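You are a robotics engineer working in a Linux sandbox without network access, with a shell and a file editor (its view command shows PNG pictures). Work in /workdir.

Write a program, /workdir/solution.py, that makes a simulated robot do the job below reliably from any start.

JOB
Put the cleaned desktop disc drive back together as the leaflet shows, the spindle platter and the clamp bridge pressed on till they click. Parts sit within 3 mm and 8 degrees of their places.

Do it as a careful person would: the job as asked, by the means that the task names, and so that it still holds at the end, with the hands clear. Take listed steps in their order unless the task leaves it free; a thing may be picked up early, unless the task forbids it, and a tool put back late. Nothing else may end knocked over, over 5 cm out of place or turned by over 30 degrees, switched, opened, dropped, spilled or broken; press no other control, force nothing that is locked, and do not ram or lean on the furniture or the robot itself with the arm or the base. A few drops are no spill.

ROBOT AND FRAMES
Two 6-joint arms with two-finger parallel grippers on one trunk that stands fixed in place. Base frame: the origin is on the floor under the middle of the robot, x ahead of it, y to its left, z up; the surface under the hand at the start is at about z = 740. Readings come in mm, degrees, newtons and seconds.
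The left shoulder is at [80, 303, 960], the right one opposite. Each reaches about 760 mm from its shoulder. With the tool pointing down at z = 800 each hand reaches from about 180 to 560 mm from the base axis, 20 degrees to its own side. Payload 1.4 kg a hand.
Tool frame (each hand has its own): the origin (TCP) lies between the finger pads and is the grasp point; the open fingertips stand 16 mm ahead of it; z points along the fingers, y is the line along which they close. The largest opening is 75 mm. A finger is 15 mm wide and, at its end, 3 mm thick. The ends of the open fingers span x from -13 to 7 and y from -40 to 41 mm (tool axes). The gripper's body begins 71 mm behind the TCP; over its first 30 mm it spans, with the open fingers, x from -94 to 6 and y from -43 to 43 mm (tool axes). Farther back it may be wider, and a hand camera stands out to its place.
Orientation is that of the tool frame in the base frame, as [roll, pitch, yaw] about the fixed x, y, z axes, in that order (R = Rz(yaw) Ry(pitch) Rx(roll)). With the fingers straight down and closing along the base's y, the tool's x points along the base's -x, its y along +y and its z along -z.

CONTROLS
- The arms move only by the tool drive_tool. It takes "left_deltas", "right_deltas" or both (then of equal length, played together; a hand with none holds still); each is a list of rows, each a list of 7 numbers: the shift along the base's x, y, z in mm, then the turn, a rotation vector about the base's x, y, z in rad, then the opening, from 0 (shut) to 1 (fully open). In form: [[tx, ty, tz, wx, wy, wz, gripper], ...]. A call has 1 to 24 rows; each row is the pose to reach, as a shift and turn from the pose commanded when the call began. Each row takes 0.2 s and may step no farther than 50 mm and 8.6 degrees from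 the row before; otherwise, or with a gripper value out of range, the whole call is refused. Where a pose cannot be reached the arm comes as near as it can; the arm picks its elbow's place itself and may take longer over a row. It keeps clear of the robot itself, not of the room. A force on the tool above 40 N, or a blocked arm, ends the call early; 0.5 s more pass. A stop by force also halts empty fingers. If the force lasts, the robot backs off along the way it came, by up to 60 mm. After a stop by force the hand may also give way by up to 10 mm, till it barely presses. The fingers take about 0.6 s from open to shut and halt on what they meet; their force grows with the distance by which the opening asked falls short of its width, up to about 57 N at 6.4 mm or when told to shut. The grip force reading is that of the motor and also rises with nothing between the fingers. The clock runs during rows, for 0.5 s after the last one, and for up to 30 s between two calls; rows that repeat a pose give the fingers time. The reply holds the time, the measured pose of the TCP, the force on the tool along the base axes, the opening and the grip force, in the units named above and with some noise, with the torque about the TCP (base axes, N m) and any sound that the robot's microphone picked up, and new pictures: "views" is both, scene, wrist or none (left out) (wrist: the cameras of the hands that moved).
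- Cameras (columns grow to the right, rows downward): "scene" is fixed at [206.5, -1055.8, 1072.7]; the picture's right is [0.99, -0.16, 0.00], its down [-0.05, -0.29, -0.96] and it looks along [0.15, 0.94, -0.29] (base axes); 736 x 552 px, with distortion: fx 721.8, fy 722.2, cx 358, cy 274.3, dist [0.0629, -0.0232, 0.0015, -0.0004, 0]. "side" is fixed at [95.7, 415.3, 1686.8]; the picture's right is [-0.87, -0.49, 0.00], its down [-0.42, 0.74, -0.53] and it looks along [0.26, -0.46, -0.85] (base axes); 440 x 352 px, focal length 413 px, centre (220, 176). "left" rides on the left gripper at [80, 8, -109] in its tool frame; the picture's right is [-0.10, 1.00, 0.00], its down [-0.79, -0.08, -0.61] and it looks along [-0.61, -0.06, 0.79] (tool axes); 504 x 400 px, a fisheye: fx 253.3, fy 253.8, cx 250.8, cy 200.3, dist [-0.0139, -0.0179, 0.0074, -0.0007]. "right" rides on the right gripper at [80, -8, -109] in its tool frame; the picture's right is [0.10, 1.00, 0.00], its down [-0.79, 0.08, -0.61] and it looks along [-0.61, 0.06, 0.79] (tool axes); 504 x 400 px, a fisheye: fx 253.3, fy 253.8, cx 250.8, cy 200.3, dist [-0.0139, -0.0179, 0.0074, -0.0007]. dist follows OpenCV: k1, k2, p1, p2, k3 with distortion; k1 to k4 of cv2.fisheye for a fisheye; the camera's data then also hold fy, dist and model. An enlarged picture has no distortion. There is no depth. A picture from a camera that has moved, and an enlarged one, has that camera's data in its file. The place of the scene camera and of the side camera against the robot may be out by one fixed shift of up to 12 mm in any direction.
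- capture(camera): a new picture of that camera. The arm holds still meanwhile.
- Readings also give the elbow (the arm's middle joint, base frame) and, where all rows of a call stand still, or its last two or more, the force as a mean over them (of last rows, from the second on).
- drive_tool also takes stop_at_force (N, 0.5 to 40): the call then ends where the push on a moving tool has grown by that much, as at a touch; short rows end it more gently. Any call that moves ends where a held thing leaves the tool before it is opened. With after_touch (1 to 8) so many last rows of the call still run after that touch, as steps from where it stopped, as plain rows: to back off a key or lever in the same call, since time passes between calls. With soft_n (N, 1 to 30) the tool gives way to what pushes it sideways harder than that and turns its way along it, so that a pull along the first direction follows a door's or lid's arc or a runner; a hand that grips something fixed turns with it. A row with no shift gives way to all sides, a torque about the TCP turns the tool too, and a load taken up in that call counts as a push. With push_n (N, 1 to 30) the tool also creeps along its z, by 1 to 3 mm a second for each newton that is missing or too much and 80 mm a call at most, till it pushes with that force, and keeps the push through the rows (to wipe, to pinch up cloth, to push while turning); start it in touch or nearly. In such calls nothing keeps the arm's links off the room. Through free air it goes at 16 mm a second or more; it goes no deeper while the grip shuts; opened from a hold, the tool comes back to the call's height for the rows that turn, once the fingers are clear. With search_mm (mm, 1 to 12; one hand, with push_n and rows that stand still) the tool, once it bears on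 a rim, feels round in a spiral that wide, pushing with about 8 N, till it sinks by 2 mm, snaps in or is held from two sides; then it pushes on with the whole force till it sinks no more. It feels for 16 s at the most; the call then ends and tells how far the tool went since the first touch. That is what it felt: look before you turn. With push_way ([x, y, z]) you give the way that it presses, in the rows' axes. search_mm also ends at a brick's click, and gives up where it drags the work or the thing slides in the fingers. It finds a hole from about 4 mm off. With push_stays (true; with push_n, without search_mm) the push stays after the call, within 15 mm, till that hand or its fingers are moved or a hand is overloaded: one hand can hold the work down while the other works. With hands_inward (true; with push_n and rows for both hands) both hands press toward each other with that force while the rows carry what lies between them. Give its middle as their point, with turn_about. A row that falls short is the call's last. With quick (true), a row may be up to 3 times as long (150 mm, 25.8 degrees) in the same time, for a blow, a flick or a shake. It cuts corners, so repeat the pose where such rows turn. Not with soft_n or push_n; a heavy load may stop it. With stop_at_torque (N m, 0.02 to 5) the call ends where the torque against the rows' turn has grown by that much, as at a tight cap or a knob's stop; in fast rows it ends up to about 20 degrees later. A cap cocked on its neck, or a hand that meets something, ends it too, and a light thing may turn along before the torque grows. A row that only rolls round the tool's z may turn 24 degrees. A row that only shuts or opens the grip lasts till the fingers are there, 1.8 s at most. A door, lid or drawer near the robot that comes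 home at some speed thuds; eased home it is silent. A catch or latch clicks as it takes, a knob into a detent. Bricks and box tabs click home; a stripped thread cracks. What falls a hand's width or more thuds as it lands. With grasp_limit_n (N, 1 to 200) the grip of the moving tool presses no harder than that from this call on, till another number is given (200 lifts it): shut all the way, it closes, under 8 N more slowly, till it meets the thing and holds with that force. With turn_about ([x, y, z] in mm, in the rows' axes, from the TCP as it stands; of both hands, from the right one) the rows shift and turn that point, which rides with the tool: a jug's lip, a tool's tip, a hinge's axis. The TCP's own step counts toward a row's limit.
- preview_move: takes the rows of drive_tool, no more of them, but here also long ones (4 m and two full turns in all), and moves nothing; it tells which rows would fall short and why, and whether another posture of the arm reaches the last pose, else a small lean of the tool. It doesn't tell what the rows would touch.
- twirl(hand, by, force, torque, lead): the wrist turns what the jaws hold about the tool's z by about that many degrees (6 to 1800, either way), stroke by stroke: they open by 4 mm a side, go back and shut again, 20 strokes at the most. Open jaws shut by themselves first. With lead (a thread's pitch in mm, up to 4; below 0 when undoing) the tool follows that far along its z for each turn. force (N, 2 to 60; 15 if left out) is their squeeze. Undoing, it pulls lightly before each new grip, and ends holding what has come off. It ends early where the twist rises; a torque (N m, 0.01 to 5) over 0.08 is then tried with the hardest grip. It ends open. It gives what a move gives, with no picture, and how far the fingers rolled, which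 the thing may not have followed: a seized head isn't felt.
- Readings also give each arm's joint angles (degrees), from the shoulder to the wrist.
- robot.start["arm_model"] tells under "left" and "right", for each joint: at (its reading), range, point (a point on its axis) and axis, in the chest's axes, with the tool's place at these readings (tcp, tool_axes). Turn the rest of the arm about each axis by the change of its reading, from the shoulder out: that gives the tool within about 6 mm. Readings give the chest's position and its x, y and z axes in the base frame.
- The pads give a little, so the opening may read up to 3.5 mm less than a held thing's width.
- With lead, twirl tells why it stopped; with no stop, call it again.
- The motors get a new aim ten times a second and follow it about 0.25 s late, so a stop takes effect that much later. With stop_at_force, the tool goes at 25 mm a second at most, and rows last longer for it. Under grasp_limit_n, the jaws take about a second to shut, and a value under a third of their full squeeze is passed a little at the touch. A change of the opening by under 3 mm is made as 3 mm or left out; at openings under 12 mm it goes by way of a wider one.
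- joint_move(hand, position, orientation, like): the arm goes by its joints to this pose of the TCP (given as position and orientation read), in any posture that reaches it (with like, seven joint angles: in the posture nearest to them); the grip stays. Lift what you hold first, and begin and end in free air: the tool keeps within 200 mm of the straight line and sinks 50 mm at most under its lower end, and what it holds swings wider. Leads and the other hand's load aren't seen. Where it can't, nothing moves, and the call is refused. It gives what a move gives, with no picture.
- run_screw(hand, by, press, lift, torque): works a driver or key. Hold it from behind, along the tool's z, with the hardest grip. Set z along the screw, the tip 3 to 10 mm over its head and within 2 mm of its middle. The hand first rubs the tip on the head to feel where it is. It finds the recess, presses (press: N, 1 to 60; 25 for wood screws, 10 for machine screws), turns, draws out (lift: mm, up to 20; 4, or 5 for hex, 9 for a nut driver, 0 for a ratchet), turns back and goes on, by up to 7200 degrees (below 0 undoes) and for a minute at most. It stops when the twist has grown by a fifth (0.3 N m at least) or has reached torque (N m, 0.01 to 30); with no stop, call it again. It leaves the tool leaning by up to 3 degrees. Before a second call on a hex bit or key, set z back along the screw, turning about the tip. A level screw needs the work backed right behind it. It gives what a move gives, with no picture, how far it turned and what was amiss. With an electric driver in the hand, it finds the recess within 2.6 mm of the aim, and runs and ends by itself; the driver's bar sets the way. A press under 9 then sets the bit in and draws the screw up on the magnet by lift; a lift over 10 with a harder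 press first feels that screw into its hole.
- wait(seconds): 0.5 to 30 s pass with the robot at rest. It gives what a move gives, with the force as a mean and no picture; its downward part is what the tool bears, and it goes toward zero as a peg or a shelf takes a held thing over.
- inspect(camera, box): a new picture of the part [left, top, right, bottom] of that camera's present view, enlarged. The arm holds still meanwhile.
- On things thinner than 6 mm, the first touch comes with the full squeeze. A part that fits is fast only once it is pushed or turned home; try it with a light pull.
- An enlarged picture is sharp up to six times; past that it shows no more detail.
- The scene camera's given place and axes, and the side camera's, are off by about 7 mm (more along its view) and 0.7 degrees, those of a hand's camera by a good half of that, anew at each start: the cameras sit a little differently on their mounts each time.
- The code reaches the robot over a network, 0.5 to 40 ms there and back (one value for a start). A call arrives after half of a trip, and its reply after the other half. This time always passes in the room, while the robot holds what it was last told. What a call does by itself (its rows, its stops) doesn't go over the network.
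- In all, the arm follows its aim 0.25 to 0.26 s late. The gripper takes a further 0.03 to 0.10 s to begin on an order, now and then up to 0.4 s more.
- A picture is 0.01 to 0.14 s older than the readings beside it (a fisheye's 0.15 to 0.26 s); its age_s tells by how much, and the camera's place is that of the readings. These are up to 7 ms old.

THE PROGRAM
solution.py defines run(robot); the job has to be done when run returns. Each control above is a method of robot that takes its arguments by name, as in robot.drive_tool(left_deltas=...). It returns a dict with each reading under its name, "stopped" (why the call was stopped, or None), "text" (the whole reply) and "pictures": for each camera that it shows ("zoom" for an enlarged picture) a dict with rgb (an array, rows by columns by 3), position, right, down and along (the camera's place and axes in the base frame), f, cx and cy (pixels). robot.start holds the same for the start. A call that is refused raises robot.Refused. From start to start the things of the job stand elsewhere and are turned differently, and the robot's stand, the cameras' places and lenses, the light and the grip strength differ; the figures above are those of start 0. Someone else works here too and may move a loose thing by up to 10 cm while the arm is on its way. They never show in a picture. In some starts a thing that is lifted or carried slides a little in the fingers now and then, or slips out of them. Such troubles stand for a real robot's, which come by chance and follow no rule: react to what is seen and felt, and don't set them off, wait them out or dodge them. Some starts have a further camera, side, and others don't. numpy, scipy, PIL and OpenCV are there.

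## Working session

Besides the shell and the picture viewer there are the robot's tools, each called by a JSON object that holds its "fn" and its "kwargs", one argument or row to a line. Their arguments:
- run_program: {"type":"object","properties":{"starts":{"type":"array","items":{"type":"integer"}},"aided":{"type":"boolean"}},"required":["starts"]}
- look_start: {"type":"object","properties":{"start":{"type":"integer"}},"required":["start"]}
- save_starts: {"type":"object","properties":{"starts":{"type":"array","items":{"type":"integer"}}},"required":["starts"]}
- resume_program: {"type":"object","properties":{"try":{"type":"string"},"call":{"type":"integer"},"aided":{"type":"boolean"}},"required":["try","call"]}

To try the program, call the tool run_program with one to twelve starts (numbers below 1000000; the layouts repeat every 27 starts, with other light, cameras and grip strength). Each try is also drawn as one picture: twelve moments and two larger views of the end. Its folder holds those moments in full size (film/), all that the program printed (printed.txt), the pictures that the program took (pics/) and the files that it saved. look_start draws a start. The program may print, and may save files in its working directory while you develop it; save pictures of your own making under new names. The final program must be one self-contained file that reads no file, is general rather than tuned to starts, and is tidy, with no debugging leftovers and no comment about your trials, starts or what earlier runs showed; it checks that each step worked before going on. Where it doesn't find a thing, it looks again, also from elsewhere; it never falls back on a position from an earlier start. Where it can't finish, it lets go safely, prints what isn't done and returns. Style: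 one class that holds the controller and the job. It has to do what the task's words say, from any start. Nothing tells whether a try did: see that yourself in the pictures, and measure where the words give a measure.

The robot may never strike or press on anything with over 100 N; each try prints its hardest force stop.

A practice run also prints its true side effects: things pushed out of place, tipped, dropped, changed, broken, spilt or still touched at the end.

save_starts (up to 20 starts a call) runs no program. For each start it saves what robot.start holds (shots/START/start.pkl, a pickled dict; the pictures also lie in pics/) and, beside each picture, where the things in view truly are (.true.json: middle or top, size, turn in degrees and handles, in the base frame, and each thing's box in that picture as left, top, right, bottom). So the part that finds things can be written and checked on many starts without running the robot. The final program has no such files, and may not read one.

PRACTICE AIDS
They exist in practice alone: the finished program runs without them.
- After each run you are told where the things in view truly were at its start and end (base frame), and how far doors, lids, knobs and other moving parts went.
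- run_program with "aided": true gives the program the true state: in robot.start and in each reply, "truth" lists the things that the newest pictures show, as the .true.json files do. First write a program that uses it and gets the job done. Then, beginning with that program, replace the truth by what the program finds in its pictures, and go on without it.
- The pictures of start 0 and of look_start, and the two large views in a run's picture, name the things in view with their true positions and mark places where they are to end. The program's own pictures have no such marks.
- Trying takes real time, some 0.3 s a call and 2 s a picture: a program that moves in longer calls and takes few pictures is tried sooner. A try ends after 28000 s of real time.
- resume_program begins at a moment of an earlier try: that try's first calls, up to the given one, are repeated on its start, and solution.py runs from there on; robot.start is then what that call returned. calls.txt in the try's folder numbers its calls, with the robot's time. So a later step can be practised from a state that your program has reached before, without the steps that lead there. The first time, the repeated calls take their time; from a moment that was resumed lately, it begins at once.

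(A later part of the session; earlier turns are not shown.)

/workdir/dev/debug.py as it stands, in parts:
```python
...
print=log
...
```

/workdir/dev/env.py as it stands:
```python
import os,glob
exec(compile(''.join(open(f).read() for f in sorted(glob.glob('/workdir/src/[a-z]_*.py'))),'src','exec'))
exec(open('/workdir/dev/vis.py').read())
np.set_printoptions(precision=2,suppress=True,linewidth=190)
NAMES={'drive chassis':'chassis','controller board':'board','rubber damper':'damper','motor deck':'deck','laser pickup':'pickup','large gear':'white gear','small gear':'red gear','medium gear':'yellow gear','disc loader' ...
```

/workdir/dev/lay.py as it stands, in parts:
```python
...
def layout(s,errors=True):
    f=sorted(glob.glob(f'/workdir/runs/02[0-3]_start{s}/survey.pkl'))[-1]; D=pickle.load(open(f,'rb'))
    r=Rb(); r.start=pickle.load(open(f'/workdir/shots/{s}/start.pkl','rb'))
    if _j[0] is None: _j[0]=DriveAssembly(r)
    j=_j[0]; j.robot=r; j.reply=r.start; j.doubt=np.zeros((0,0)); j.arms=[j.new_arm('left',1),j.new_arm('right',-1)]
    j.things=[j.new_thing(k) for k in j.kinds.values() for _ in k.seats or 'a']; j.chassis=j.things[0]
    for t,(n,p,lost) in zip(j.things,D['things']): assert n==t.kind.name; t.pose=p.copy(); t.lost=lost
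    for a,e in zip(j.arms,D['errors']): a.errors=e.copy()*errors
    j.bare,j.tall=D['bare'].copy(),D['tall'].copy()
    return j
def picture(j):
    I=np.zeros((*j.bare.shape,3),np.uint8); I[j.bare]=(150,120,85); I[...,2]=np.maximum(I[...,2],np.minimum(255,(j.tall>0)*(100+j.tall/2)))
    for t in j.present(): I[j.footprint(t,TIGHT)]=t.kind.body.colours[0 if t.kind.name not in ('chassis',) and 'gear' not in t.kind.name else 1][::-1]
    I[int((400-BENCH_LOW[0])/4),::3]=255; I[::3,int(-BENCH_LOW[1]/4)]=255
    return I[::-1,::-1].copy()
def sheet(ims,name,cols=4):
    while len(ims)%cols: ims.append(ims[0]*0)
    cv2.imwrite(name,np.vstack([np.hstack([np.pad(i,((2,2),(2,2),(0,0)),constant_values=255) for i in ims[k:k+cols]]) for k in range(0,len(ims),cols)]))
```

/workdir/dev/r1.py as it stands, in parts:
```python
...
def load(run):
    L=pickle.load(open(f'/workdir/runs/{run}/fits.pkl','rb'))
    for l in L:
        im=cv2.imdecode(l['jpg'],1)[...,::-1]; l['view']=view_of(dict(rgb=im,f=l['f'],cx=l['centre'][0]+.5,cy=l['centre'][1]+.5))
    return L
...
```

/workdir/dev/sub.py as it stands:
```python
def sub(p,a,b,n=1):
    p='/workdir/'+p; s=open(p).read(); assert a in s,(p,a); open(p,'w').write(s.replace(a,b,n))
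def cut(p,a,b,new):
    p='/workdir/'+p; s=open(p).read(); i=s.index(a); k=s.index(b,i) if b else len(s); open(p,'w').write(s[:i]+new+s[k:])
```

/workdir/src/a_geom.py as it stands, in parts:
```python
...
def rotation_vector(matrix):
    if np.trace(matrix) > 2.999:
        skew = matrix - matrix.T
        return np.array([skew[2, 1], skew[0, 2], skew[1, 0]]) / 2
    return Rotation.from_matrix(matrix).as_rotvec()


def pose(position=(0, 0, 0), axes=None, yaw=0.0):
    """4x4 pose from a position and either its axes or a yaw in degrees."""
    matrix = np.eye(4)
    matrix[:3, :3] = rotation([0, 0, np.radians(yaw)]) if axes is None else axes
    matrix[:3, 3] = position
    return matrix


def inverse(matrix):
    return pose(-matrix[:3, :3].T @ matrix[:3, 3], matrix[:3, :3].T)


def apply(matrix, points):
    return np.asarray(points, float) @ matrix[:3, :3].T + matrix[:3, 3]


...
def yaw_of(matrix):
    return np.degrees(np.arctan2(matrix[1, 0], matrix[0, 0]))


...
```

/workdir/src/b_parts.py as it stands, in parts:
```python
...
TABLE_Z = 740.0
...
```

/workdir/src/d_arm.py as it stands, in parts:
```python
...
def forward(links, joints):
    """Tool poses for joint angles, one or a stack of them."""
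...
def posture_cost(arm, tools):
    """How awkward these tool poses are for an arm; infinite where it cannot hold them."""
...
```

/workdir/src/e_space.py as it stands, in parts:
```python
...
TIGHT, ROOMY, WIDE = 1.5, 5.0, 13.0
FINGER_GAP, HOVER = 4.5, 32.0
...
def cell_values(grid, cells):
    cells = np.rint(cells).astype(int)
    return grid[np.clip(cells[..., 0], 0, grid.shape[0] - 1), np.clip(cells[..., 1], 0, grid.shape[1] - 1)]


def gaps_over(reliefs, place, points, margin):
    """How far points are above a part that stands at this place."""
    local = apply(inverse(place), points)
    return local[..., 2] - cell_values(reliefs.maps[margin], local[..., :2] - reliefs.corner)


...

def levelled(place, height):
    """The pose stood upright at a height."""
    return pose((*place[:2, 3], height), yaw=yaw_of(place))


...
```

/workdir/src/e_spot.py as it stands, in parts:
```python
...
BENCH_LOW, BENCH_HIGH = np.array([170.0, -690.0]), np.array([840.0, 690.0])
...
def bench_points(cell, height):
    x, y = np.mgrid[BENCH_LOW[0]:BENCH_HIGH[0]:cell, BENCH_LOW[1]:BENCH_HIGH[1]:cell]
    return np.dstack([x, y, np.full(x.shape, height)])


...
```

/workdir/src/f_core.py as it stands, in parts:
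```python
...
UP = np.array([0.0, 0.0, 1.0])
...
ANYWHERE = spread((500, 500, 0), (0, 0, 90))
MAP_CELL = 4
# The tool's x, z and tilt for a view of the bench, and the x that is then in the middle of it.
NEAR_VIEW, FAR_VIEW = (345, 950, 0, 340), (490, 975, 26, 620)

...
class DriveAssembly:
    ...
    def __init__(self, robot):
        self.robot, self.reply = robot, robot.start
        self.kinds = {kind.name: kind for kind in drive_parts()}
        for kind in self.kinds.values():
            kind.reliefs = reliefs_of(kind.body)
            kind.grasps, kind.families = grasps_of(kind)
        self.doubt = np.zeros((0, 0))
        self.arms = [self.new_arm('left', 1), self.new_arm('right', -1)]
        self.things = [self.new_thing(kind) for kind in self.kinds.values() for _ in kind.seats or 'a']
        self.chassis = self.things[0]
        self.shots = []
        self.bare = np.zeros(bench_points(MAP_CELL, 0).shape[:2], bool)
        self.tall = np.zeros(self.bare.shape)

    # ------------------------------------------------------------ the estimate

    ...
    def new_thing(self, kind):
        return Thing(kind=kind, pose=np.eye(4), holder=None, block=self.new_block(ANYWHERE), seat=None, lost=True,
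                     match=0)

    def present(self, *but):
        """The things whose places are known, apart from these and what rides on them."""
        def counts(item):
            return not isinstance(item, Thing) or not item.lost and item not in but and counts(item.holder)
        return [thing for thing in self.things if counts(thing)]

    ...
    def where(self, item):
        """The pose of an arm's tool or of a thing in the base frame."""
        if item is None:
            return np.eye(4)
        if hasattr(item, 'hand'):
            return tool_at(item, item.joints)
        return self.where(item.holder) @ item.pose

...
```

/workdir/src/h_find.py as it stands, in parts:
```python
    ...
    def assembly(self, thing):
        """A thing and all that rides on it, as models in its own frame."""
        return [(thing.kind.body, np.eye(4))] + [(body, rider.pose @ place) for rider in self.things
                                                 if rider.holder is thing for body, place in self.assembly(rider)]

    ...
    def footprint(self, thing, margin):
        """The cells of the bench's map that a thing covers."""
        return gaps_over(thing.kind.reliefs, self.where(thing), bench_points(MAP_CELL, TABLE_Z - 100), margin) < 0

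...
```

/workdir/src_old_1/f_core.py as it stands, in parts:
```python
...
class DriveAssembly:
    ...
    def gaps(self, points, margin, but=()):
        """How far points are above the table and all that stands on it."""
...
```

View /workdir/view/a.png

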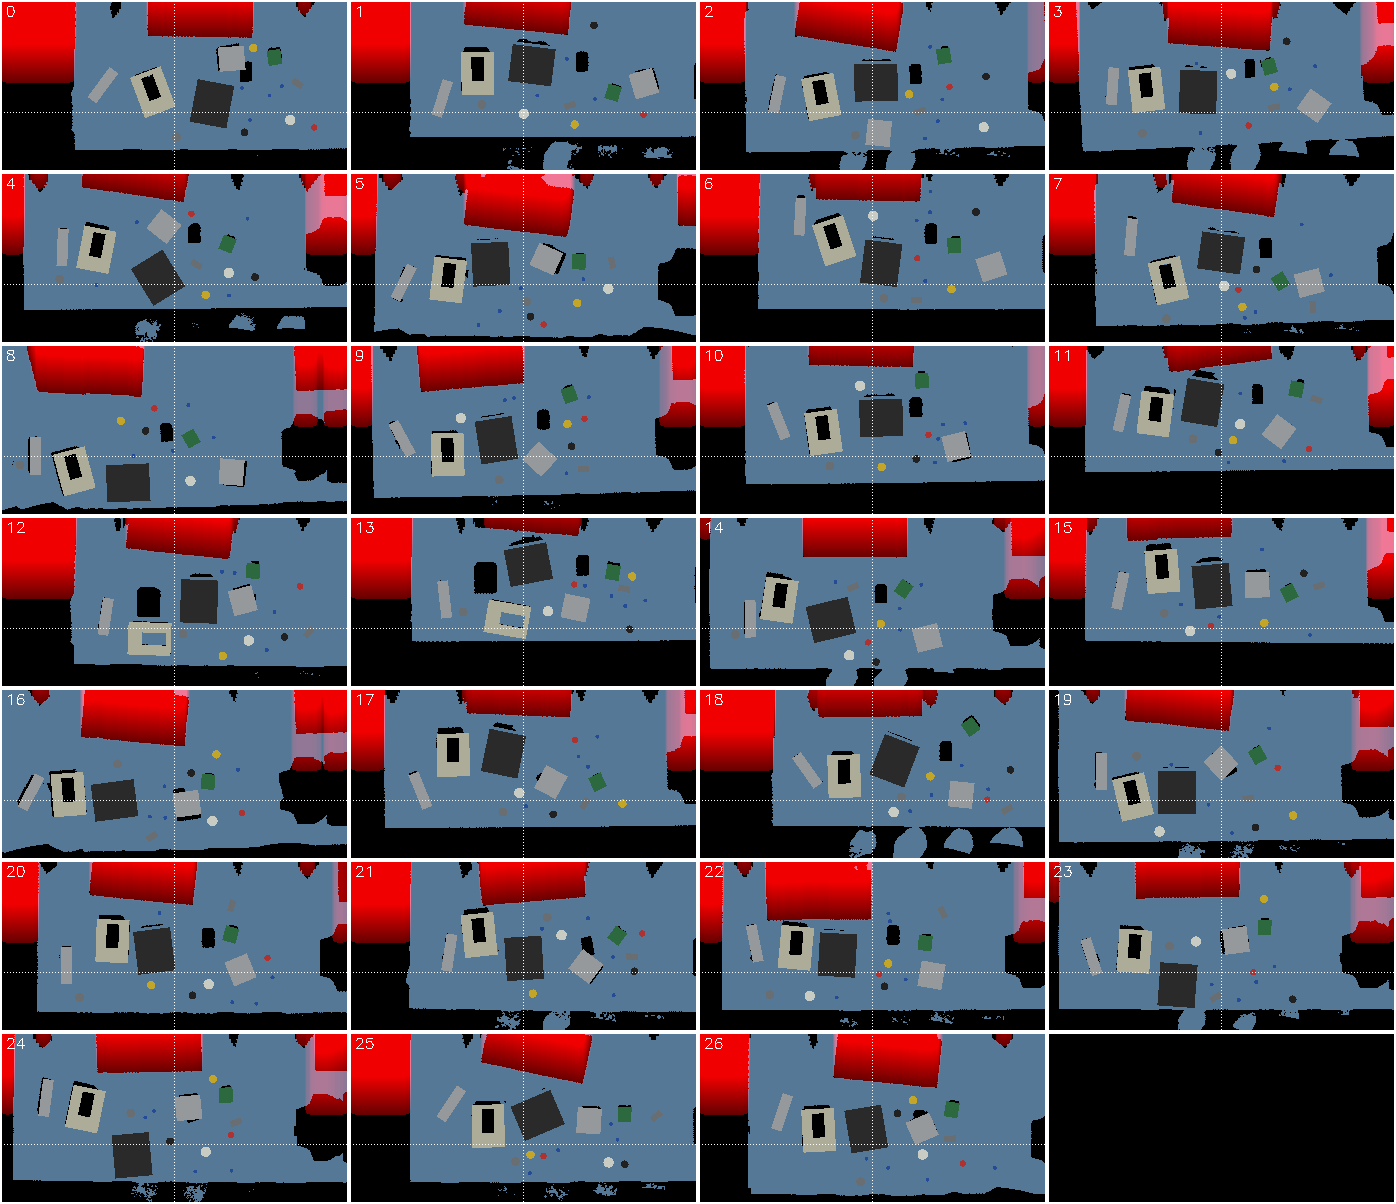

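```bash
cd /workdir && export OMP_NUM_THREADS=1 OPENBLAS_NUM_THREADS=1 && cp -r src src_old_3 && cat > src/i_plan.py <<'E'

    # ------------------------------------------------------------ planning

    def posture_costs(self, kind, places, lifts=(0, HOVER)):
        """The cost of each arm's grasps of a kind at each of these places, clearance aside."""
        tools = np.asarray(places)[..., None, :, :] @ np.array([grasp.tool for grasp in kind.grasps])
        costs = [np.max([posture_cost(arm, pose(UP * lift) @ tools) for lift in lifts], 0) for arm in self.arms]
        return np.stack(costs, -2) + [grasp.cost / 2 for grasp in kind.grasps]

    def room_costs(self, thing, place, but=()):
        """What its surroundings at a place add to each grasp of a thing; infinite where there is no room."""
        points = apply(place, np.array([grasp.points for grasp in thing.kind.grasps]))
        tight, roomy = (self.gaps(points, margin, [thing, *but]).min(1) for margin in (TIGHT, ROOMY))
        unseen = (points[..., 2] < TABLE_Z + 15) & ~cell_values(self.bare, (points[..., :2] - BENCH_LOW) / MAP_CELL)
        return np.where(tight < -0.5, np.inf, 0.8 * (roomy < -0.5) + 1.5 * unseen.any(1))

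    def grasp_costs(self, thing, place=None, but=()):
        place = self.where(thing) if place is None else place
        return self.posture_costs(thing.kind, place) + self.room_costs(thing, place, but)

    def rehearse(self):
        """Build the drive in thought, to learn where each seat lies and which grasps have room there."""
        self.chassis.pose, self.chassis.lost = pose((*BENCH_HIGH / 2, TABLE_Z + 20)), False
        for step, thing in zip(self.steps, self.things[1:]):
            thing.holder, thing.pose, thing.lost = step.base, step.seat, False
            step.places = [inverse(self.chassis.pose) @ self.where(thing) @ pose(yaw=turn) for turn in thing.kind.turns or [0]]
            step.room = self.room_costs(thing, self.where(thing))
            step.strain = np.array([(grasp.tilt / 25) ** 2 * (1 + thing.kind.clicks) for grasp in thing.kind.grasps])
        for thing in self.things:
            thing.holder, thing.lost = None, True

    def free_places(self, thing, but=(), reserved=False):
        """Poses at which a thing could stand on the bare table within easy reach."""
        taken = ndimage.binary_dilation(~self.bare, iterations=2) | reserved
        for other in self.present(thing, *but):
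            taken |= self.footprint(other, WIDE)
        body, spots = thing.kind.body, np.mgrid[290:561:18, -396:397:22].reshape(2, -1).T
        floor = np.stack(np.meshgrid(*(np.linspace(body.low[i], body.high[i], 2 + int(body.radius / 4)) for i in (0, 1))), -1)
        places = []
        for yaw in range(0, 360, 20) if thing.kind.turns else [0]:
            cells = (spots[:, None] + floor.reshape(-1, 2) @ pose(yaw=yaw)[:2, :2].T - BENCH_LOW) / MAP_CELL
            places += [pose((*spot, TABLE_Z), yaw=yaw) for spot in spots[~cell_values(taken, cells).any(1)]]
        return self.sample(np.reshape(places, (-1, 4, 4)), 600)

    def sample(self, places, count):
        return places[self.random.permutation(len(places))[:count]]

    def transfer(self, thing, taking, giving, goal):
        """The cheapest choice of an arm and a hold, given the grasps' costs where a thing is and at its goal."""
        kind = thing.kind
        costs = holds(kind, taking) + holds(kind, giving)
        arm, hold = np.unravel_index(costs.argmin(), costs.shape)
        take, give = (kind.grasps[kind.families[hold][each[arm, kind.families[hold]].argmin()]] for each in (taking, giving))
        return Record(thing=thing, arm=self.arms[arm], take=take, give=give, goal=goal, cost=costs.min(), step=None)

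    def stopover(self, thing, taking, onward, limit=np.inf, reserved=False):
        """The best transfer to a free place from which the thing then goes on at the costs onward."""
        kind, best = thing.kind, Record(cost=limit)
        if taking.min() + onward.min() + EXTRA_MOVE < limit:
            places = self.free_places(thing, reserved=reserved)
            rough = holds(kind, self.posture_costs(kind, places, [0]))
            bounds = (holds(kind, taking) + rough).min((1, 2)) + (rough + holds(kind, onward)).min((1, 2)) + EXTRA_MOVE
            for index in np.argsort(bounds)[:25]:
                if bounds[index] < best.cost:
                    there = self.grasp_costs(thing, places[index])
                    move = self.transfer(thing, taking, there, places[index])
                    move.cost += self.transfer(thing, there, onward, None).cost + EXTRA_MOVE
                    best = min(best, move, key=lambda move: move.cost)
        return best if best.cost < limit else None

    def set_aside(self, thing, reserved):
        """A transfer that takes a thing off the reserved cells of the bench."""
        taking = self.grasp_costs(thing)
        return self.stopover(thing, taking, np.zeros(taking.shape), reserved=reserved)

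    def make_room(self, thing):
        """A transfer of a neighbour that keeps the gripper from a thing."""
        place = self.where(thing)
        reserved = np.linalg.norm(bench_points(MAP_CELL, place[2, 3]) - place[:3, 3], axis=-1) < thing.kind.body.radius + 40
        others = [other for other in self.present(thing) if other.holder is None]
        for other in sorted(others, key=lambda other: self.grasp_costs(thing, but=[other]).min() + other.kind.body.radius / 40):
            if np.isfinite(self.grasp_costs(thing, but=[other])).any():
                move = self.set_aside(other, reserved | self.footprint(other, WIDE))
                if move:
                    return move
        return None

    def route(self, thing, goals, giving):
        """The first transfer on a thing's cheapest way to one of the goals, or None."""
        taking = self.grasp_costs(thing)
        direct = min((self.transfer(thing, taking, *pair) for pair in zip(giving, goals)), key=lambda move: move.cost)
        return self.stopover(thing, taking, np.min(giving, 0), direct.cost) or (direct if np.isfinite(direct.cost) else None)

    def outlook(self, sites):
        """What the steps that are left would cost with the chassis at each of these sites."""
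        total = np.zeros(len(sites))
        steps = [step for step in self.steps if not step.part]
        for step, thing in zip(steps, [thing for thing in self.things[1:] if not thing.step]):
            taking = holds(step.kind, self.grasp_costs(thing, but=[self.chassis]))
            taking = np.minimum(taking - taking.min(), EXTRA_MOVE + 1) if np.isfinite(taking).any() and not thing.lost else 0
            alive = np.isfinite(total)
            giving = self.posture_costs(step.kind, sites[alive, None] @ step.places, [0]) + step.room + step.strain
            total[alive] += (holds(step.kind, giving) + taking).min((1, 2, 3))
        return total

    def site_move(self):
        """The next transfer towards a better site for the chassis; None if it is best left where it is."""
        chassis, taking = self.chassis, self.grasp_costs(self.chassis)
        small = [thing for thing in self.present(chassis) if thing.holder is None and thing.kind.body.radius < 75]
        sites = self.free_places(chassis, small)
        rims = [apply(self.where(thing), thing.kind.body.points) * [1, 1, 0] for thing in small]
        in_way = [[thing for thing, rim in zip(small, rims) if gaps_over(chassis.kind.reliefs, site, rim, WIDE).min() < 0]
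                  for site in sites]
        rough = self.posture_costs(chassis.kind, sites, [0])
        costs = self.outlook(sites) + (EXTRA_MOVE + 1) * np.array([len(things) for things in in_way])
        bounds = costs + np.minimum((taking + rough).min((1, 2)), taking.min() + rough.min((1, 2)) + 2 * EXTRA_MOVE)
        staying = self.outlook(self.where(chassis)[None])[0] - EXTRA_MOVE - len(self.assembly(chassis))
        print('stay %.1f' % staying, len(sites), 'best', np.sort(bounds)[:3], 'free', min([b for b, w in zip(bounds, in_way) if not w], default=99))
        for index in np.argsort(bounds)[:20]:
            if bounds[index] < staying:
                site, giving = sites[index], self.grasp_costs(chassis, sites[index], in_way[index])
                move = self.route(chassis, [site], [giving])
                if move and in_way[index]:
                    reserved = gaps_over(chassis.kind.reliefs, site, bench_points(MAP_CELL, 0), WIDE) < 0
                    move = self.set_aside(in_way[index][0], ndimage.binary_dilation(reserved, iterations=4))
                if move:
                    return move
        return self.make_room(chassis) if np.isinf(taking).all() and np.isinf(staying) else None

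    def step_move(self, step):
        """The next transfer towards filling a step's seat, or None."""
        goals = [self.where(step.base) @ step.seat @ pose(yaw=turn) for turn in step.kind.turns or [0]]
        spares = [thing for thing in self.present() if thing.kind is step.kind and not thing.step]
        for thing in sorted(spares, key=lambda thing: self.grasp_costs(thing).min()):
            move = self.route(thing, goals, [self.grasp_costs(thing, goal) + step.strain for goal in goals])
            if move and any(move.goal is goal for goal in goals):
                move.step = step
            move = move or self.make_room(thing)
            if move:
                return move
        return None
E
python3 - <<'E'
exec(open('/workdir/dev/sub.py').read())
sub('src/e_space.py','''def levelled(''','''def holds(kind, costs):
    """The least of the grasps' costs in each family."""
    return np.minimum.reduceat(costs, [family[0] for family in kind.families], axis=-1)


def levelled(''')
sub('src/f_core.py','''        self.chassis = self.things[0]
''','''        self.chassis = self.things[0]
        bases = {thing.kind.name: thing for thing in self.things}
        self.steps = [Record(kind=kind, base=bases[kind.base], seat=seat, part=None)
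                      for kind in self.kinds.values() for seat in kind.seats]
        self.random = np.random.default_rng(0)
''')
sub('src/f_core.py','''        self.tall = np.zeros(self.bare.shape)
''','''        self.tall = np.zeros(self.bare.shape)
        self.rehearse()
''')
sub('src/f_core.py','seat=None, lost=True','step=None, lost=True')
sub('src/f_core.py','MAP_CELL = 4\n','MAP_CELL = 4\nEXTRA_MOVE = 1.5\n')
sub('dev/lay.py','''    j.bare,j.tall=''','''    bases={t.kind.name:t for t in j.things}
    for st in j.steps: st.part=None; st.base=bases[st.kind.base]
    j.bare,j.tall=''')
E
cat > dev/p2.py <<'E'
exec(open('/workdir/dev/lay.py').read())
ims=[]; V='-v' in sys.argv
def show(m): return '%s%s%d'%(m.thing.kind.name[:3],m.arm.hand[0].upper(),m.take.tilt)+('' if m.step else '>(%d,%d%s)'%(*m.goal[:2,3],',%d'%yaw_of(m.goal) if m.thing.kind.turns else ''))+('[%.0f]'%m.cost if m.cost>5 else '')
def do(j,m):
    t=m.thing
    if m.step: t.holder=m.step.base; t.pose=inverse(j.where(t.holder))@m.goal; t.step=m.step; m.step.part=t
    else: t.pose=m.goal
for s in [int(a) for a in sys.argv[1:] if a!='-v'] or range(27):
    j=layout(s); t0=time.time(); out=[]
    for k in range(8):
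        m=j.site_move()
        if not m: break
        out.append(show(m)); do(j,m)
        if m.thing is j.chassis and getattr(m,'final',True): break
    t1=time.time(); I=picture(j); cv2.putText(I,str(s),(3,14),0,.5,(255,255,255),1); ims.append(I); out.append('|')
    for st in j.steps:
        for k in range(6):
            m=j.step_move(st)
            if not m: out.append('FAIL-'+st.kind.name); break
            out.append(show(m)); do(j,m)
            if st.part: break
        if not st.part:
            t=next(t for t in j.things if t.kind is st.kind and not t.step); t.holder=st.base; t.pose=st.seat; t.step=st; st.part=t; t.lost=False
    print(s,'%.0f+%.0fs'%(t1-t0,time.time()-t1),' '.join(out),flush=True)
sheet(ims,'/workdir/view/a.png')
E
timeout 500 python3 dev/p2.py 0 1 2 3 2>&1 | cut -c1-400 | head -60
```

```text
stay 11.2 600 best [11.74 11.8  11.88] free 11.735713126821473
0 6+3s | boaR28>(308,-352,-80) boaR0 damR-10 damR0 damR0 damR0 yelR28 redR0 whiR0 decR28>(326,-374,119) decR0 plaR0 picR10 loaR0 briL10>(380,0,140) briR0 claR0
stay 46.4 600 best [15.11 15.4  15.58] free 34.92716104277872
stay 46.4 600 best [12.72 13.05 13.24] free 20.52809436995429
stay 47.7 600 best [10.4  10.41 10.76] free 10.402508361672815
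1 18+2s damR10>(524,-154) whiR0>(362,-264) chaR28>(398,-44,180) | boaR0 damR10 damR-10 damR28 FAIL-damper yelR0 redR0 whiR10 decR20 plaR50>(470,-176) plaR0 picR0 loaL0 briL10 claL10
stay 22.3 600 best [11.45 11.67 11.93] free 14.477040534225196
stay 22.4 600 best [9.39 9.44 9.62] free 9.387968843589467
2 12+3s decR0>(416,-374,80) chaR10>(398,-22,-120) | boaR20 damR10 damR-10 damR20 damR35>(308,-374) damR0 yelR0 redR0 whiR0 decR0 plaR0 picR0 loaL10 briL0 claL10
stay 18.4 600 best [ 9.91 10.04 10.32] free 9.909034113823447
3 6+3s chaL0>(416,-22,-100) | boaR10 damR10 damR-10 damR20 damL28>(290,0) damR0 yelR0 redR0 whiR20 decR0 plaR35>(398,-330) plaR0 picR0 loaL10 briL0 claL10
```

```bash
cd /workdir && export OMP_NUM_THREADS=1 OPENBLAS_NUM_THREADS=1 && python3 - <<'E'
exec(open('/workdir/dev/sub.py').read())
sub('src/i_plan.py','''        staying = self.outlook(self.where(chassis)[None])[0] - EXTRA_MOVE - len(self.assembly(chassis))
        print('stay %.1f' % staying, len(sites), 'best', np.sort(bounds)[:3], 'free', min([b for b, w in zip(bounds, in_way) if not w], default=99))
''','')
sub('src/i_plan.py','''        small = [thing for''','''        staying = self.outlook(self.where(chassis)[None])[0] - EXTRA_MOVE - len(self.assembly(chassis))
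        if staying < FAIR_OUTLOOK:
            return None
        small = [thing for''')
sub('src/f_core.py','EXTRA_MOVE = 1.5\n','EXTRA_MOVE, FAIR_OUTLOOK = 1.5, 12\n')
sub('dev/p2.py',"        if m.thing is j.chassis and getattr(m,'final',True): break\n","")
sub('dev/p2.py',"out.append('|')","out.append('|%.0f|'%j.outlook(j.where(j.chassis)[None])[0])")
sub('dev/p2.py',"sheet(ims,'/workdir/view/a.png')","sheet(ims,'/workdir/view/p%s.png'%sys.argv[1])")
E
(timeout 550 python3 dev/p2.py 4 5 6 7 8 9 10 11 12 13 14 15 > /tmp/p1.txt 2>&1 &  timeout 550 python3 dev/p2.py 16 17 18 19 20 21 22 23 24 25 26 1 > /tmp/p2.txt 2>&1; wait); cat /tmp/p1.txt /tmp/p2.txt | cut -c1-420 | head -40
```

```text
4 12+4s chaL0>(398,44,0) |16| boaR10 damL-10 damR10>(326,-66) damL0 damR35>(344,-220) damR0 damL35 yelR0 redR50>(488,-176) redR0 whiR0 decL35>(362,374,180) decL0 plaR0 picR10 loaL0 briL10 claL0
5 19+3s damL0>(326,198) claR10>(398,-132) chaL0>(398,22,-59) |4| boaR10 damL-10 damL10 damL0 damR0 yelR0 redR0 whiR0 decR10 plaL0 picR0 loaL0 briL0 claR10
6 12+6s chaL10>(452,0,-140) |19| boaR10 damR20 damR35>(452,-154) damR0 damR41>(326,0) damL0 FAIL-damper yelR10 redR10 whiR50>(506,-242)[6] whiR20 decR0 plaR46>(470,-154) plaR0 picR0 loaL20 briL28>(506,308,0) briL0 claL10
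7 20+3s redR0>(344,-132) whiR0>(290,-220) chaL10>(380,0,-120) |7| boaR0 damR10 damR-10 damR20 damR28 yelR0 redR0 whiR0 decR0 plaR0 picR0 loaL10 briL20 claL0
8 0+4s |14| boaR10>(308,22,-19) boaL0 damL-10 damR10>(380,0) damL10 damL0 damR35>(290,0) damL-10 yelL10 redL28 whiL0 decR10>(380,0,100) decL0 plaL0 FAIL-pickup loaL0 briL0 claL0
9 13+4s decR0>(470,-374,80) chaL10>(380,-22,180) |13| boaR35>(344,-374,-120) boaR0 damR-10 damR28>(290,-374) damR-10 damL35 damL41>(398,110) damL0 yelR10 redR10 whiL10 decR0 plaR0 picR0 loaL0 briL0 claL10
10 13+4s yelR10>(362,-396) chaR10>(398,-44,-80) |10| boaR46>(452,-176,-80) boaR0 damR10 damR0 damR0 damR0 yelR0 redR0 whiL50>(416,396) whiL0 decR0 plaR0 FAIL-pickup loaL10 briL10 claL10
11 26+5s redR0>(416,-88) chaL28>(560,44,160) chaR35>(452,-396,100) |17| boaR41>(416,-154,-80) boaR0 damR-10 damR-10 damR41>(362,-132) damR0 decR28>(506,22,40) damR10 yelR10 redR0 whiR20 decR28>(416,-88,80) decR0 plaR0 picR28 loaL10>(452,-22,160) loaR0 briL20>(434,-22,140) briR0 claL0>(380,0) claR0
12 6+3s chaR10>(470,-110,-120) |13| boaR28 damR10 damR-10 damR28 damR20 yelR0 redR20 whiR0 decR10 plaR0 picR0 loaL-10 briL0>(290,-88,80) briR0 claR0
13 17+3s damR10>(380,-110) |74| boaR20>(542,-110,-140)[8] boaR41 damR46[6] damR28 damR50[6] damR35 yelR41 redR46 whiL46[6] decR35 plaR41[7] picR35[6] loaL46[6] briL28>(470,-88,-19)[11] briR35[7] claL46[6]
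14 19+3s redL10>(326,330) yelR0>(308,-396) chaL-10>(416,0,160) |8| boaR20 damR-10 damR-10 damR20 damL20 yelR10 redL0 whiL10 decR10 plaL0 picL20 loaL10 briL10 claL0
15 19+4s damL10>(506,242) redL0>(452,330) chaL20>(452,0,-80) |13| boaR10 damL0 damL28 damR0 damR50>(506,-242) damR0 yelR0 redL0 whiL0 decR10 plaR20 picR20 loaL10 briL10 claL10
16 13+4s damL0>(290,0) chaL0>(398,132,20) |12| boaR20>(506,0,-19) boaL20 damL-10 damR10>(290,0) damL-10 damL10 damL0 yelR20 redR20 whiR10 decL10 plaR10>(290,0) plaL0 picL0 loaL0 briL0 claL10
17 27+4s damR10>(542,-330) whiL10>(326,374) claL0>(452,330) chaL28>(398,44,-80) |13| boaR10 damR10>(344,-66) damR10>(308,-66) damL0 damR-10 damR20 damR35>(506,-242) damR0 yelR0 redR28 whiL0 decR0 plaR0 picR10 loaL0 briL0 claL0
18 20+3s whiR0>(380,-264) claR10>(434,-176) chaR10>(416,-66,-100) |10| boaR50>(542,-154,-80)[7] boaR10 damR10 damR-10 damR0 damR0 yelR0 redR0 whiR0 decR0 plaR0 picR0 loaL0 briL10 claR0
19 14+3s damL10>(290,154) chaL0>(362,44,-100) |11| boaR20 damL10 damL10 damL0 damR41>(434,-176) damR0 yelR0 redR10 whiL0 decR20 plaR0 picR10 loaL0 briL10 claL0
20 7+3s chaL10>(398,-22,-140) |10| boaR10 damR10 damR-10 damR20 damL41>(290,44) damR0 yelL0 redR0 whiR10 decR0 plaL0 picR41>(308,-264,0) picR0 loaL10 briL0 claL10
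21 7+3s chaL20>(416,-22,0) |11| boaR10 damR-10 damR20 damR20 damR20 yelR0 redR20 whiR10 decR0 plaR0 picR0 loaL0>(326,176,0) loaL0 briL10 claR28
22 13+4s redR0>(398,-396) chaL0>(380,66,-40) |13| boaR10 damR0>(290,-22) damL-10 damL10 damR28>(290,0) damL0 damR35>(416,-330) damR0 yelR0 redR0 whiL0 decR10 plaL0 picR28>(290,-44,40) picL0 loaL10 briL10 claL0
23 20+3s damL0>(452,154) picL0>(290,286,180) chaL0>(380,44,-19) |9| boaR20 damL-10 damL10 damR0 damR0 yelR46>(434,-176) yelR0 redR0 whiL10 decR20 plaR0 picL0 loaL0 briL0 claL0
24 14+3s plaL10>(488,264) chaL0>(344,22,0) |11| boaR20 damR-10 damL-10 damL10 damL0 yelR35>(326,-374) yelR0 redR0 whiR0 decR20 plaL0 picR0 loaL0 briL28>(416,286,180) briL0 claL0
25 1+3s |14| boaR10 damR10 damR20 damR0 damR20 yelR20 redR10 whiR10 decR0 plaR0 picR10 loaL0>(326,-88,180) loaR0 briL28>(308,-44,119) briR10 claR0
26 13+3s damR10>(470,-330) chaR10>(380,-66,119) |6| boaR0 damR-10 damR-10 damR0 damR0 yelR20 redR0 whiR0 decR0 plaR10 picR0 loaL0 briL10 claR0
1 19+3s damR10>(524,-154) whiR0>(362,-264) chaR28>(416,-44,180) |10| boaR0 damR10 damR-10 damR28 FAIL-damper yelR0 redR0 whiR10 decR20 plaR50>(470,-176) plaR0 picR0 loaL0 briL10 claL10
```

```bash
cd /workdir && export OMP_NUM_THREADS=1 OPENBLAS_NUM_THREADS=1 && cat > /tmp/a.py <<'E'
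exec(open('/workdir/dev/lay.py').read())
for s in (13,11,1,18,17):
    j=layout(s); ch=j.chassis; print(s,ch.pose[:3,3],yaw_of(ch.pose))
    P=j.posture_costs(ch.kind,ch.pose); R=j.room_costs(ch,ch.pose); R0=j.room_costs(ch,ch.pose,j.things)
    for a in (0,1):
        for i in np.argsort(P[a])[:5]:
            g=ch.kind.grasps[i]
            if np.isfinite(P[a,i]): print('  ',a,g.tool[:3,3],g.tilt,'%.1f'%P[a,i],R[i],R0[i])
j=layout(13); ch=j.chassis; sites=j.free_places(ch,[t for t in j.present(ch) if t.kind.body.radius<75]); print(len(sites)); o=j.outlook(sites)
for i in np.argsort(o)[:8]: print(sites[i][:2,3],yaw_of(sites[i]),o[i])
E
timeout 300 python3 /tmp/a.py 2>&1 | head -70
```

```text
13 [653.67 -21.51 739.99] -169.1905104509464
   0 [  6.99 -83.6   26.39] 46 1.5 0.0 0.0
   0 [ 65.6  -48.17  26.94] 41 1.5 0.0 0.0
   0 [65.6  -8.08 25.87] 50 1.5 1.5 1.5
   0 [  6.17 -83.6   26.94] 41 1.6 0.0 0.0
   0 [ 65.6  -48.99  26.39] 46 1.6 0.0 0.0
   1 [ 6.17 83.5  26.94] 41 1.0 0.0 0.0
   1 [ 6.99 83.5  26.39] 46 1.2 0.0 0.0
   1 [ 8.08 83.5  25.87] 50 1.3 0.0 0.0
   1 [ 5.3  83.5  27.46] 35 1.5 0.0 0.0
   1 [  8.08 -83.6   25.87] 50 2.0 1.5 1.5
11 [613.6   74.21 740.06] -99.51198275672908
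   0 [-65.6   -5.3   27.46] 35 0.4 0.0 0.0
   0 [-65.6   -4.23  27.85] 28 0.5 0.0 0.0
   0 [-65.6  -44.98  28.  ] 20 0.5 0.0 0.0
   0 [-65.6   -6.17  26.94] 41 0.5 0.0 0.0
   0 [-65.6  -46.23  27.85] 28 0.6 0.0 0.0
   1 [ 65.6  -48.99  26.39] 46 1.5 0.0 0.0
   1 [ 65.6  -48.17  26.94] 41 1.6 0.0 0.0
   1 [65.6  -8.08 25.87] 50 1.6 0.0 0.0
   1 [ 65.6  -50.08  25.87] 50 1.6 0.0 0.0
   1 [  8.08 -83.6   25.87] 50 2.1 0.8 0.0
1 [586.96 -35.56 740.02] 172.95791079343627
   0 [  5.3  -83.6   27.46] 35 0.9 0.0 0.0
   0 [  6.17 -83.6   26.94] 41 1.1 0.0 0.0
   0 [  6.99 -83.6   26.39] 46 1.2 0.0 0.0
   0 [  4.23 -83.6   27.85] 28 1.3 0.0 0.0
   0 [65.6  -6.17 26.94] 41 1.4 0.0 0.0
   1 [65.6   4.23 27.85] 28 0.5 0.0 0.0
   1 [65.6  38.98 28.  ] 20 0.6 0.0 0.0
   1 [65.6   5.3  27.46] 35 0.7 0.0 0.0
   1 [ 4.23 83.5  27.85] 28 0.8 0.0 0.0
   1 [65.6  40.23 27.85] 28 0.8 0.0 0.0
18 [556.86 -90.01 740.01] -111.01290874173883
   0 [-65.6   -6.17  26.94] 41 0.6 0.0 0.0
   0 [-65.6  -46.23  27.85] 28 0.6 0.0 0.0
   0 [-65.6   -5.3   27.46] 35 0.7 0.0 0.0
   0 [-65.6  -47.3   27.46] 35 0.8 0.0 0.0
   0 [-65.6   -6.99  26.39] 46 0.8 0.0 0.0
   1 [65.6  -1.43 27.75] 10 0.2 0.0 0.0
   1 [65.6  -2.98 28.  ] 20 0.2 0.0 0.0
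   1 [65.6  -4.23 27.85] 28 0.4 0.0 0.0
   1 [ 65.6  -43.43  27.75] 10 0.4 0.0 0.0
   1 [65.6  33.02 28.  ] 20 0.5 0.0 0.0
17 [585.53  78.22 740.02] -101.66726869166571
   0 [-65.6   -4.23  27.85] 28 0.2 0.0 0.0
   0 [-65.6   -5.3   27.46] 35 0.4 0.0 0.0
   0 [65.6  -5.3  27.46] 35 0.4 0.0 0.0
   0 [-65.6  -44.98  28.  ] 20 0.4 0.0 0.0
   0 [-65.6   -6.17  26.94] 41 0.5 0.0 0.0
   1 [65.6  -6.17 26.94] 41 1.0 0.0 0.0
   1 [ 65.6  -47.3   27.46] 35 1.0 0.0 0.0
   1 [65.6  -6.99 26.39] 46 1.1 0.0 0.0
   1 [ 65.6  -48.17  26.94] 41 1.3 0.0 0.0
   1 [65.6  -8.08 25.87] 50 1.3 inf 0.0
600
[ 452. -242.] 180.0 13.308789246032923
[ 470. -242.] 180.0 13.313673283772697
[ 488. -242.] 180.0 13.32029917596684
[ 470. -330.] 100.0 13.337493455180898
[ 470. -308.] 100.0 13.337968819068557
[ 470. -352.] 100.0 13.348021727180598
[ 470. -286.] 100.0 13.350418348063556
[ 470. -220.] 180.0 13.35626733454923
```

```bash
cd /workdir && export OMP_NUM_THREADS=1 OPENBLAS_NUM_THREADS=1 && python3 - <<'E'
exec(open('/workdir/dev/sub.py').read())
sub('src/f_core.py','EXTRA_MOVE, FAIR_OUTLOOK = 1.5, 12','EXTRA_MOVE, FAIR_OUTLOOK = 2, 12')
sub('src/i_plan.py','np.mgrid[290:561:18, -396:397:22]','np.mgrid[290:579:18, -528:529:22]')
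cut('src/i_plan.py','''        return self.sample(np''','''    def transfer''','''        return self.random.permutation(np.reshape(places, (-1, 4, 4)))[:700]

''')
cut('src/i_plan.py','''    def stopover''','''    def set_aside''','''    def stopover(self, thing, taking, onward, goal, limit=np.inf, reserved=False):
        """The best transfer to a free place from which the thing can go on to a goal at the costs onward."""
        kind, best = thing.kind, Record(cost=limit)
        if taking.min() + onward.min() + EXTRA_MOVE < limit:
            places, ends = self.free_places(thing, reserved=reserved), np.array([self.where(thing), goal])[:, :2, 3]
            legs = np.linalg.norm(places[:, None, :2, 3] - ends, axis=2).sum(1) - np.linalg.norm(ends[1] - ends[0])
            detours, rough = EXTRA_MOVE + legs / 600, holds(kind, self.posture_costs(kind, places, [0]))
            bounds = detours + sum((rough + holds(kind, costs)).min((1, 2)) for costs in (taking, onward))
            for index in np.argsort(bounds)[:25]:
                if bounds[index] < best.cost:
                    there = self.grasp_costs(thing, places[index])
                    move = self.transfer(thing, taking, there, places[index])
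                    move.cost += self.transfer(thing, there, onward, goal).cost + detours[index]
                    best = min(best, move, key=lambda move: move.cost)
        return best if best.cost < limit else None

''')
sub('src/i_plan.py','np.zeros(taking.shape), reserved','np.zeros(taking.shape), self.where(thing), reserved')
sub('src/i_plan.py','''        return self.stopover(thing, taking, np.min(giving, 0), direct.cost) or (direct if np.isfinite(direct.cost) else None)
''','''        detour = self.stopover(thing, taking, np.min(giving, 0), goals[0], direct.cost)
        return detour or (direct if np.isfinite(direct.cost) else None)
''')
cut('src/i_plan.py','''        for index in np.argsort(bounds)[:20]''','''        return self.make_room(chassis)''','''        for _ in range(20):
            if bounds.min(initial=np.inf) >= staying:
                break
            index = bounds.argmin()
            bounds[index], site = np.inf, sites[index]
            move = self.route(chassis, [site], [self.grasp_costs(chassis, site, in_way[index])])
            if move and in_way[index]:
                blocker = max(in_way[index], key=lambda thing: thing.kind.body.radius)
                reserved = gaps_over(chassis.kind.reliefs, site, bench_points(MAP_CELL, 0), WIDE) < 0
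                move = self.set_aside(blocker, ndimage.binary_dilation(reserved, iterations=4))
                bounds[[blocker in things for things in in_way]] = np.inf
            if move:
                return move
''')
E
(timeout 550 python3 dev/p2.py 13 11 4 5 6 7 8 9 10 12 14 15 0 > /tmp/p1.txt 2>&1 &  timeout 550 python3 dev/p2.py 16 17 18 19 20 21 22 23 24 25 26 1 2 3 > /tmp/p2.txt 2>&1; wait); cat /tmp/p1.txt /tmp/p2.txt | cut -c1-420 | head -40
```

```text
13 15+4s decR0>(434,-506,40) chaR41>(452,-242,180) |14| boaR20 damR10 damR-10 damR20 damR0 yelR20 redR10 whiR0 decR0 plaR0 picR10 loaR0 briL20>(452,-66,0) briR0 claL10>(380,-44) claR0
11 15+5s chaR46>(452,-506,100) |20| boaR41>(506,-374,-100)[5] boaR0 damR-10 damR-10 damR41>(488,-374) damR0 decR0>(416,-132,160) damR0 yelR10 redR10 whiR20 decR0 plaR0 picR28 loaL10>(452,-22,160) loaR0 briL20>(434,-22,140) briR0 claL10>(398,-22) claR0
4 14+5s chaL0>(398,44,0) |17| boaR10 damL-10 damR28 damR35>(434,-88) damR0 damL35 yelR0 redR50>(488,-154) redR0 whiR0 decL35>(380,220,140) decL0 plaR0 picR10 loaL0 briL10 claL0
5 25+3s claR10>(308,-88) damL0>(326,110) chaL0>(398,22,59) |7| boaR0 damL-10 damL-10 damR0 damL0 yelR0 redR10 whiR0 decR0 plaL0 picR0 loaL0 briL0 claR0
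6 15+6s chaR10>(452,-88,-40) |20| boaR10 damR0 damR35 damR41>(488,-220) damR0 FAIL-damper yelR0 redR0 whiL46>(362,0) whiR0 decR0 plaR46>(488,-242) plaR0 picR0 loaL20 briL20 claR0
7 23+3s whiR0>(344,-132) redR0>(398,-154) chaL10>(380,0,-120) |7| boaR0 damR10 damR-10 damR20 damR28 yelR0 redR0 whiR0 decR0 plaR0 picR0 loaL10 briL20 claL0
8 1+4s |15| boaL20 damL-10 damR10>(380,0) damL10 damL0 damR35>(344,22) damL-10 yelL10 redL28 whiL0 decR0>(326,0,80) decL0 plaL0 FAIL-pickup loaL0 briL0 claL0
9 15+5s decR0>(452,-286,100) chaL0>(362,-44,-100) |14| boaR28 damR10 damR28 damL35>(434,66) damL0 damL41>(488,-44) damR10 yelR10 redR10 whiL10 decR0 plaR0 picR0 loaL0 briL0 claL0
10 16+4s yelL10>(326,66) chaR10>(398,-66,-80) |11| boaR46>(470,-462,-120)[6] boaR0 damR10 damR0 damR0 damR0 yelR0 redR0 whiL50>(452,88) whiL0 decR0 plaR0 FAIL-pickup loaL10 briL10 claL10
12 8+3s chaR10>(470,-110,-120) |14| boaR28 damR10 damR-10 damR28 damR20 yelR0 redR20 whiR0 decR10 plaR0 picR0 loaL-10 briL10>(308,-88,80) briR0 claR0
14 8+4s chaL-10>(452,88,180) |12| boaR20 damR20 damR10 damR20>(470,-44) damL20 damL20 yelL10 redL0 whiL0 decR0>(344,-66,180) decL0 plaL0 picL28 loaL10 briL0 claL0
15 22+4s redL0>(434,110) damL10>(362,88) chaL20>(452,0,-80) |13| boaR10 damL-10 damR-10 damL0 damR50>(488,-110) damR0 yelR0 redL0 whiL0 decR10 plaR20 picR20 loaL10 briL10 claL10
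0 1+4s |15| boaR28>(452,-308,-59) boaR0 damR-10 damR0 damR0 damR0 yelR28 redR0 whiR0 decR28 plaR0 picR10 loaR0 briL10>(344,66,119) briR0 claR0
16 16+4s damL10>(290,44) chaL0>(380,132,-40) |13| boaR20 damR10>(308,0) damL-10 damL10 damL0 damL10 yelR20 redR0 whiR10 decL10 plaR20 picL0 loaL0 briL0 claL10
17 7+3s chaR35>(488,-462,160) |15| boaR0 damR0 damR-10 damR20 damR28 yelR0 redR28 whiR10 decR0 plaR0 picR0 loaL0>(452,44,180) loaR0 briL0>(398,0,0) briR0 claR0
18 14+4s decR28>(578,-440,80) chaR10>(398,-352,80) |15| boaR50>(488,-176,-80)[8] boaR0 damR-10 damR-10 damR10 damR0 yelR0 redR0 whiR0 decR28 plaR0 picR0 loaL20>(506,-66,-160) loaR0 briL0>(398,0,-19) briR0 claR0
19 15+3s damL0>(290,110) chaL0>(362,44,-59) |10| boaR20 damL-10 damL10 damL0 damR41>(434,-66) damR0 yelR0 redR10 whiL0 decR20 plaR0 picR0 loaL0 briL10 claL0
20 7+4s chaL10>(416,-22,-140) |12| boaR10 damR0 damR-10 damR20 damL41>(470,110) damL0 yelL0 redR10 whiR10 decR0 plaR0 picR41>(488,-242,-19) picR0 loaL20 briL0 claL10
21 8+3s chaL10>(398,44,20) |11| boaR10 damR-10 damR20 damR20 damR20 yelR10 redR20 whiR10 decR0 plaR0 picR10 loaL10 briL0 claR28
22 8+3s chaL0>(398,88,0) |15| boaR20 damL-10 damL10 damR28 damR35 yelR10 redR0 whiL0 decR10 plaL0 picR28>(362,-44,40) picL0 loaL0 briL10 claL0
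23 24+4s picL0>(470,132,180) damR10>(344,-88) chaL0>(380,44,-40) |10| boaR20 damL-10 damR20 damR0 damR0 yelR46>(434,-66) yelR0 redR0 whiL10 decR20 plaR0 picL0 loaL0 briL0 claL0
24 17+4s plaR10>(452,-88) chaL0>(380,44,-19) |11| boaR20 damR0 damL10 damR0 damL20 yelR35 redR0 whiR0 decR20 plaR0 picR10 loaL10 briL20 claL0
25 8+3s chaR0>(488,-66,-19) |10| boaR10 damR-10 damR20 damR0 damR0 yelR0 redR0 whiR0 decR10 plaR0 picR10 loaL0 briL28 claR10
26 8+3s chaL20>(434,0,-19) |7| boaR10 damL-10 damR20 damR0 damR0 yelR20 redR0 whiR0 decR10 plaR10 picR10 loaL0 briL10 claL0
1 23+3s whiL0>(380,132) damR10>(470,-154) chaR28>(398,-22,180) |10| boaR0 damR0 damR-10 damR28 FAIL-damper yelR0 redR0 whiL0 decR20 plaR50>(470,-154) plaR0 picR0 loaL0 briL0 claL0
2 16+3s decL0>(308,154,0) chaR10>(380,-22,-40) |9| boaR28 damR0 damR10 damR0 damR35>(452,-110) damR0 yelR0 redR0 whiR0 decL0 plaR0 picR0 loaL0 briL0 claR0
3 7+3s chaL0>(416,-22,-100) |10| boaR10 damR10 damR-10 damR20 damL28 yelR0 redR0 whiR20 decR0 plaR35>(506,-154) plaR0 picR0 loaL10 briL0 claL10
```

```bash
cd /workdir && export OMP_NUM_THREADS=1 OPENBLAS_NUM_THREADS=1 && cat > /tmp/a.py <<'E'
exec(open('/workdir/dev/env.py').read())
import pickle
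A=[];B=[]
for f in sorted(glob.glob('/workdir/runs/019_*/press.pkl')):
    for p in pickle.load(open(f,'rb')):
        L=p['links']; q=p['q']; T=forward(L,q)
        J=np.array([np.r_[(forward(L,q+1e-5*w)[:3,3]-T[:3,3])/1000,rotation_vector(forward(L,q+1e-5*w)[:3,:3]@T[:3,:3].T)]/1e-5 for w in np.eye(6)])
        tau=-J@np.r_[p['F'],p['M']]; d=p['aim']-q; A.append(d);B.append(tau)
        if p['d'] in (30,60): print(f[-16:-10],p['name'],p['d'],'F',p['F'],'M',p['M'],'dq',np.degrees(d),'tau',tau)
A=np.array(A);B=np.array(B)
for k in range(6):
    c=np.polyfit(A[:,k],B[:,k],1); print(k,c,np.std(B[:,k]-np.polyval(c,A[:,k])),np.ptp(B[:,k]))
E
timeout 100 python3 /tmp/a.py; grep -h -A1 -E "pick (0.6|1.0|1.4|1.8|0.9|1.3|1.7|2.1)|SETBACK" runs/019_*/log.txt | grep -E "pick|SETB" | cut -c1-150 | head -40
```

```text
tart21 platter 30 F [0.9, 0.6, 11.7] M [-0.08, 0.24, -0.04] dq [-0.03  3.    1.77 -4.07  0.15 -0.08] tau [-0.07  5.51  2.95  0.02 -0.08  0.06]
tart21 bridge 30 F [-2.3, 1.7, 11.7] M [0.1, 0.13, -0.03] dq [ 0.27  3.44  1.93 -4.61  0.56 -0.24] tau [-0.04  5.05  2.06 -0.6   0.18 -0.13]
tart21 bridge 60 F [-4.1, 5.5, 21.4] M [0.11, 0.1, -0.15] dq [ 0.22  6.38  2.98 -8.65  0.55 -0.29] tau [ 0.82  9.18  3.51 -1.26  0.   -0.09]
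tart26 platter 30 F [-2.5, -2.8, 9.3] M [-0.08, 0.06, 0.02] dq [-0.02  3.11  1.94 -4.3   0.19 -0.19] tau [-0.3   3.9   1.31 -0.58  0.11 -0.06]
tart26 bridge 30 F [-0.8, 1.2, 11.0] M [0.06, 0.35, -0.01] dq [ 0.01  2.96  2.38 -4.78  0.02 -0.31] tau [ 0.25  4.7   2.05 -0.55 -0.05 -0.07]
tart26 bridge 60 F [-3.1, 2.3, 19.0] M [-0.03, 0.45, -0.13] dq [-0.03  5.93  3.08 -8.43 -0.35 -0.48] tau [-0.06  8.05  3.26 -1.12  0.08 -0.06]
start9 platter 30 F [-5.0, -4.1, 10.2] M [0.01, 0.02, -0.05] dq [-0.23  3.11  1.74 -4.09  0.26 -0.31] tau [ 0.29  4.35  1.17 -0.79 -0.17  0.1 ]
start9 platter 60 F [-8.0, -7.7, 18.5] M [0.06, 0.04, -0.03] dq [ 0.01  6.08  2.58 -8.13  0.27 -0.29] tau [ 0.06  8.    2.31 -1.29 -0.2   0.09]
start9 bridge 30 F [0.6, 0.1, 12.2] M [-0.06, 0.4, -0.02] dq [-0.33  3.7   1.54 -4.3  -0.8  -0.33] tau [ 0.14  5.02  2.56 -0.37 -0.29  0.07]
0 [49.79 -0.02] 0.3109703301655306 1.7058689573581591
1 [73.44  0.57] 0.7379203826259646 8.927422674039525
2 [58.29  0.24] 0.650428021934752 3.5546651829441496
3 [10.62  0.4 ] 0.31758123888223083 2.1642448852125167
4 [5.05 0.03] 0.13027611468349093 0.5632348810736801
5 [ 0.93 -0.01] 0.07530019813981696 0.27167835093894754
  pick 0.6 12.2 1.8 [-0.2  0.1 -0.5] [0.  1.2 1.2]
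  pick 1.0 11.9 1.5 [ 0.5 -0.1  0.2] [ 0.  -0.   0.1]
  pick 1.4 11.7 3.4 [ 2.8  0.7 -0.8] [-1.7 -6.7 -5.6]
  pick 1.8 11.6 3.0 [-0.  -0.2  0.7] [-0.1  0.2  0.1]
  pick 0.6 13.0 0.8 [-0.7  0.3 -1. ] [0.1 0.3 0. ]
  pick 1.0 11.9 1.3 [-0.8  1.   0.3] [ 0.7 -0.4 -0.2]
SETBACK the damper is not in the hand
  pick 1.7 11.3 3.1 [ 0.4 -0.1  1. ] [ 0.1 -0.   0.2]
  pick 1.8 11.6 3.7 [-4.  -1.   0.5] [-2.5 14.8 -0.3]
SETBACK the left arm was stopped (stopped in row 5 (left hand): the held thing left the tool; the commanded pose is now the measured one)
SETBACK the damper is not in the hand
  pick 1.0 12.0 1.7 [-1.6  0.2  0.1] [-0.3  1.3  1.9]
  pick 1.4 11.8 3.0 [ 4.7  1.2 -0.1] [ 0.1 -5.   0.6]
  pick 1.8 11.5 2.7 [-1.7 -1.3  0.4] [-1.1  1.6  0. ]
```

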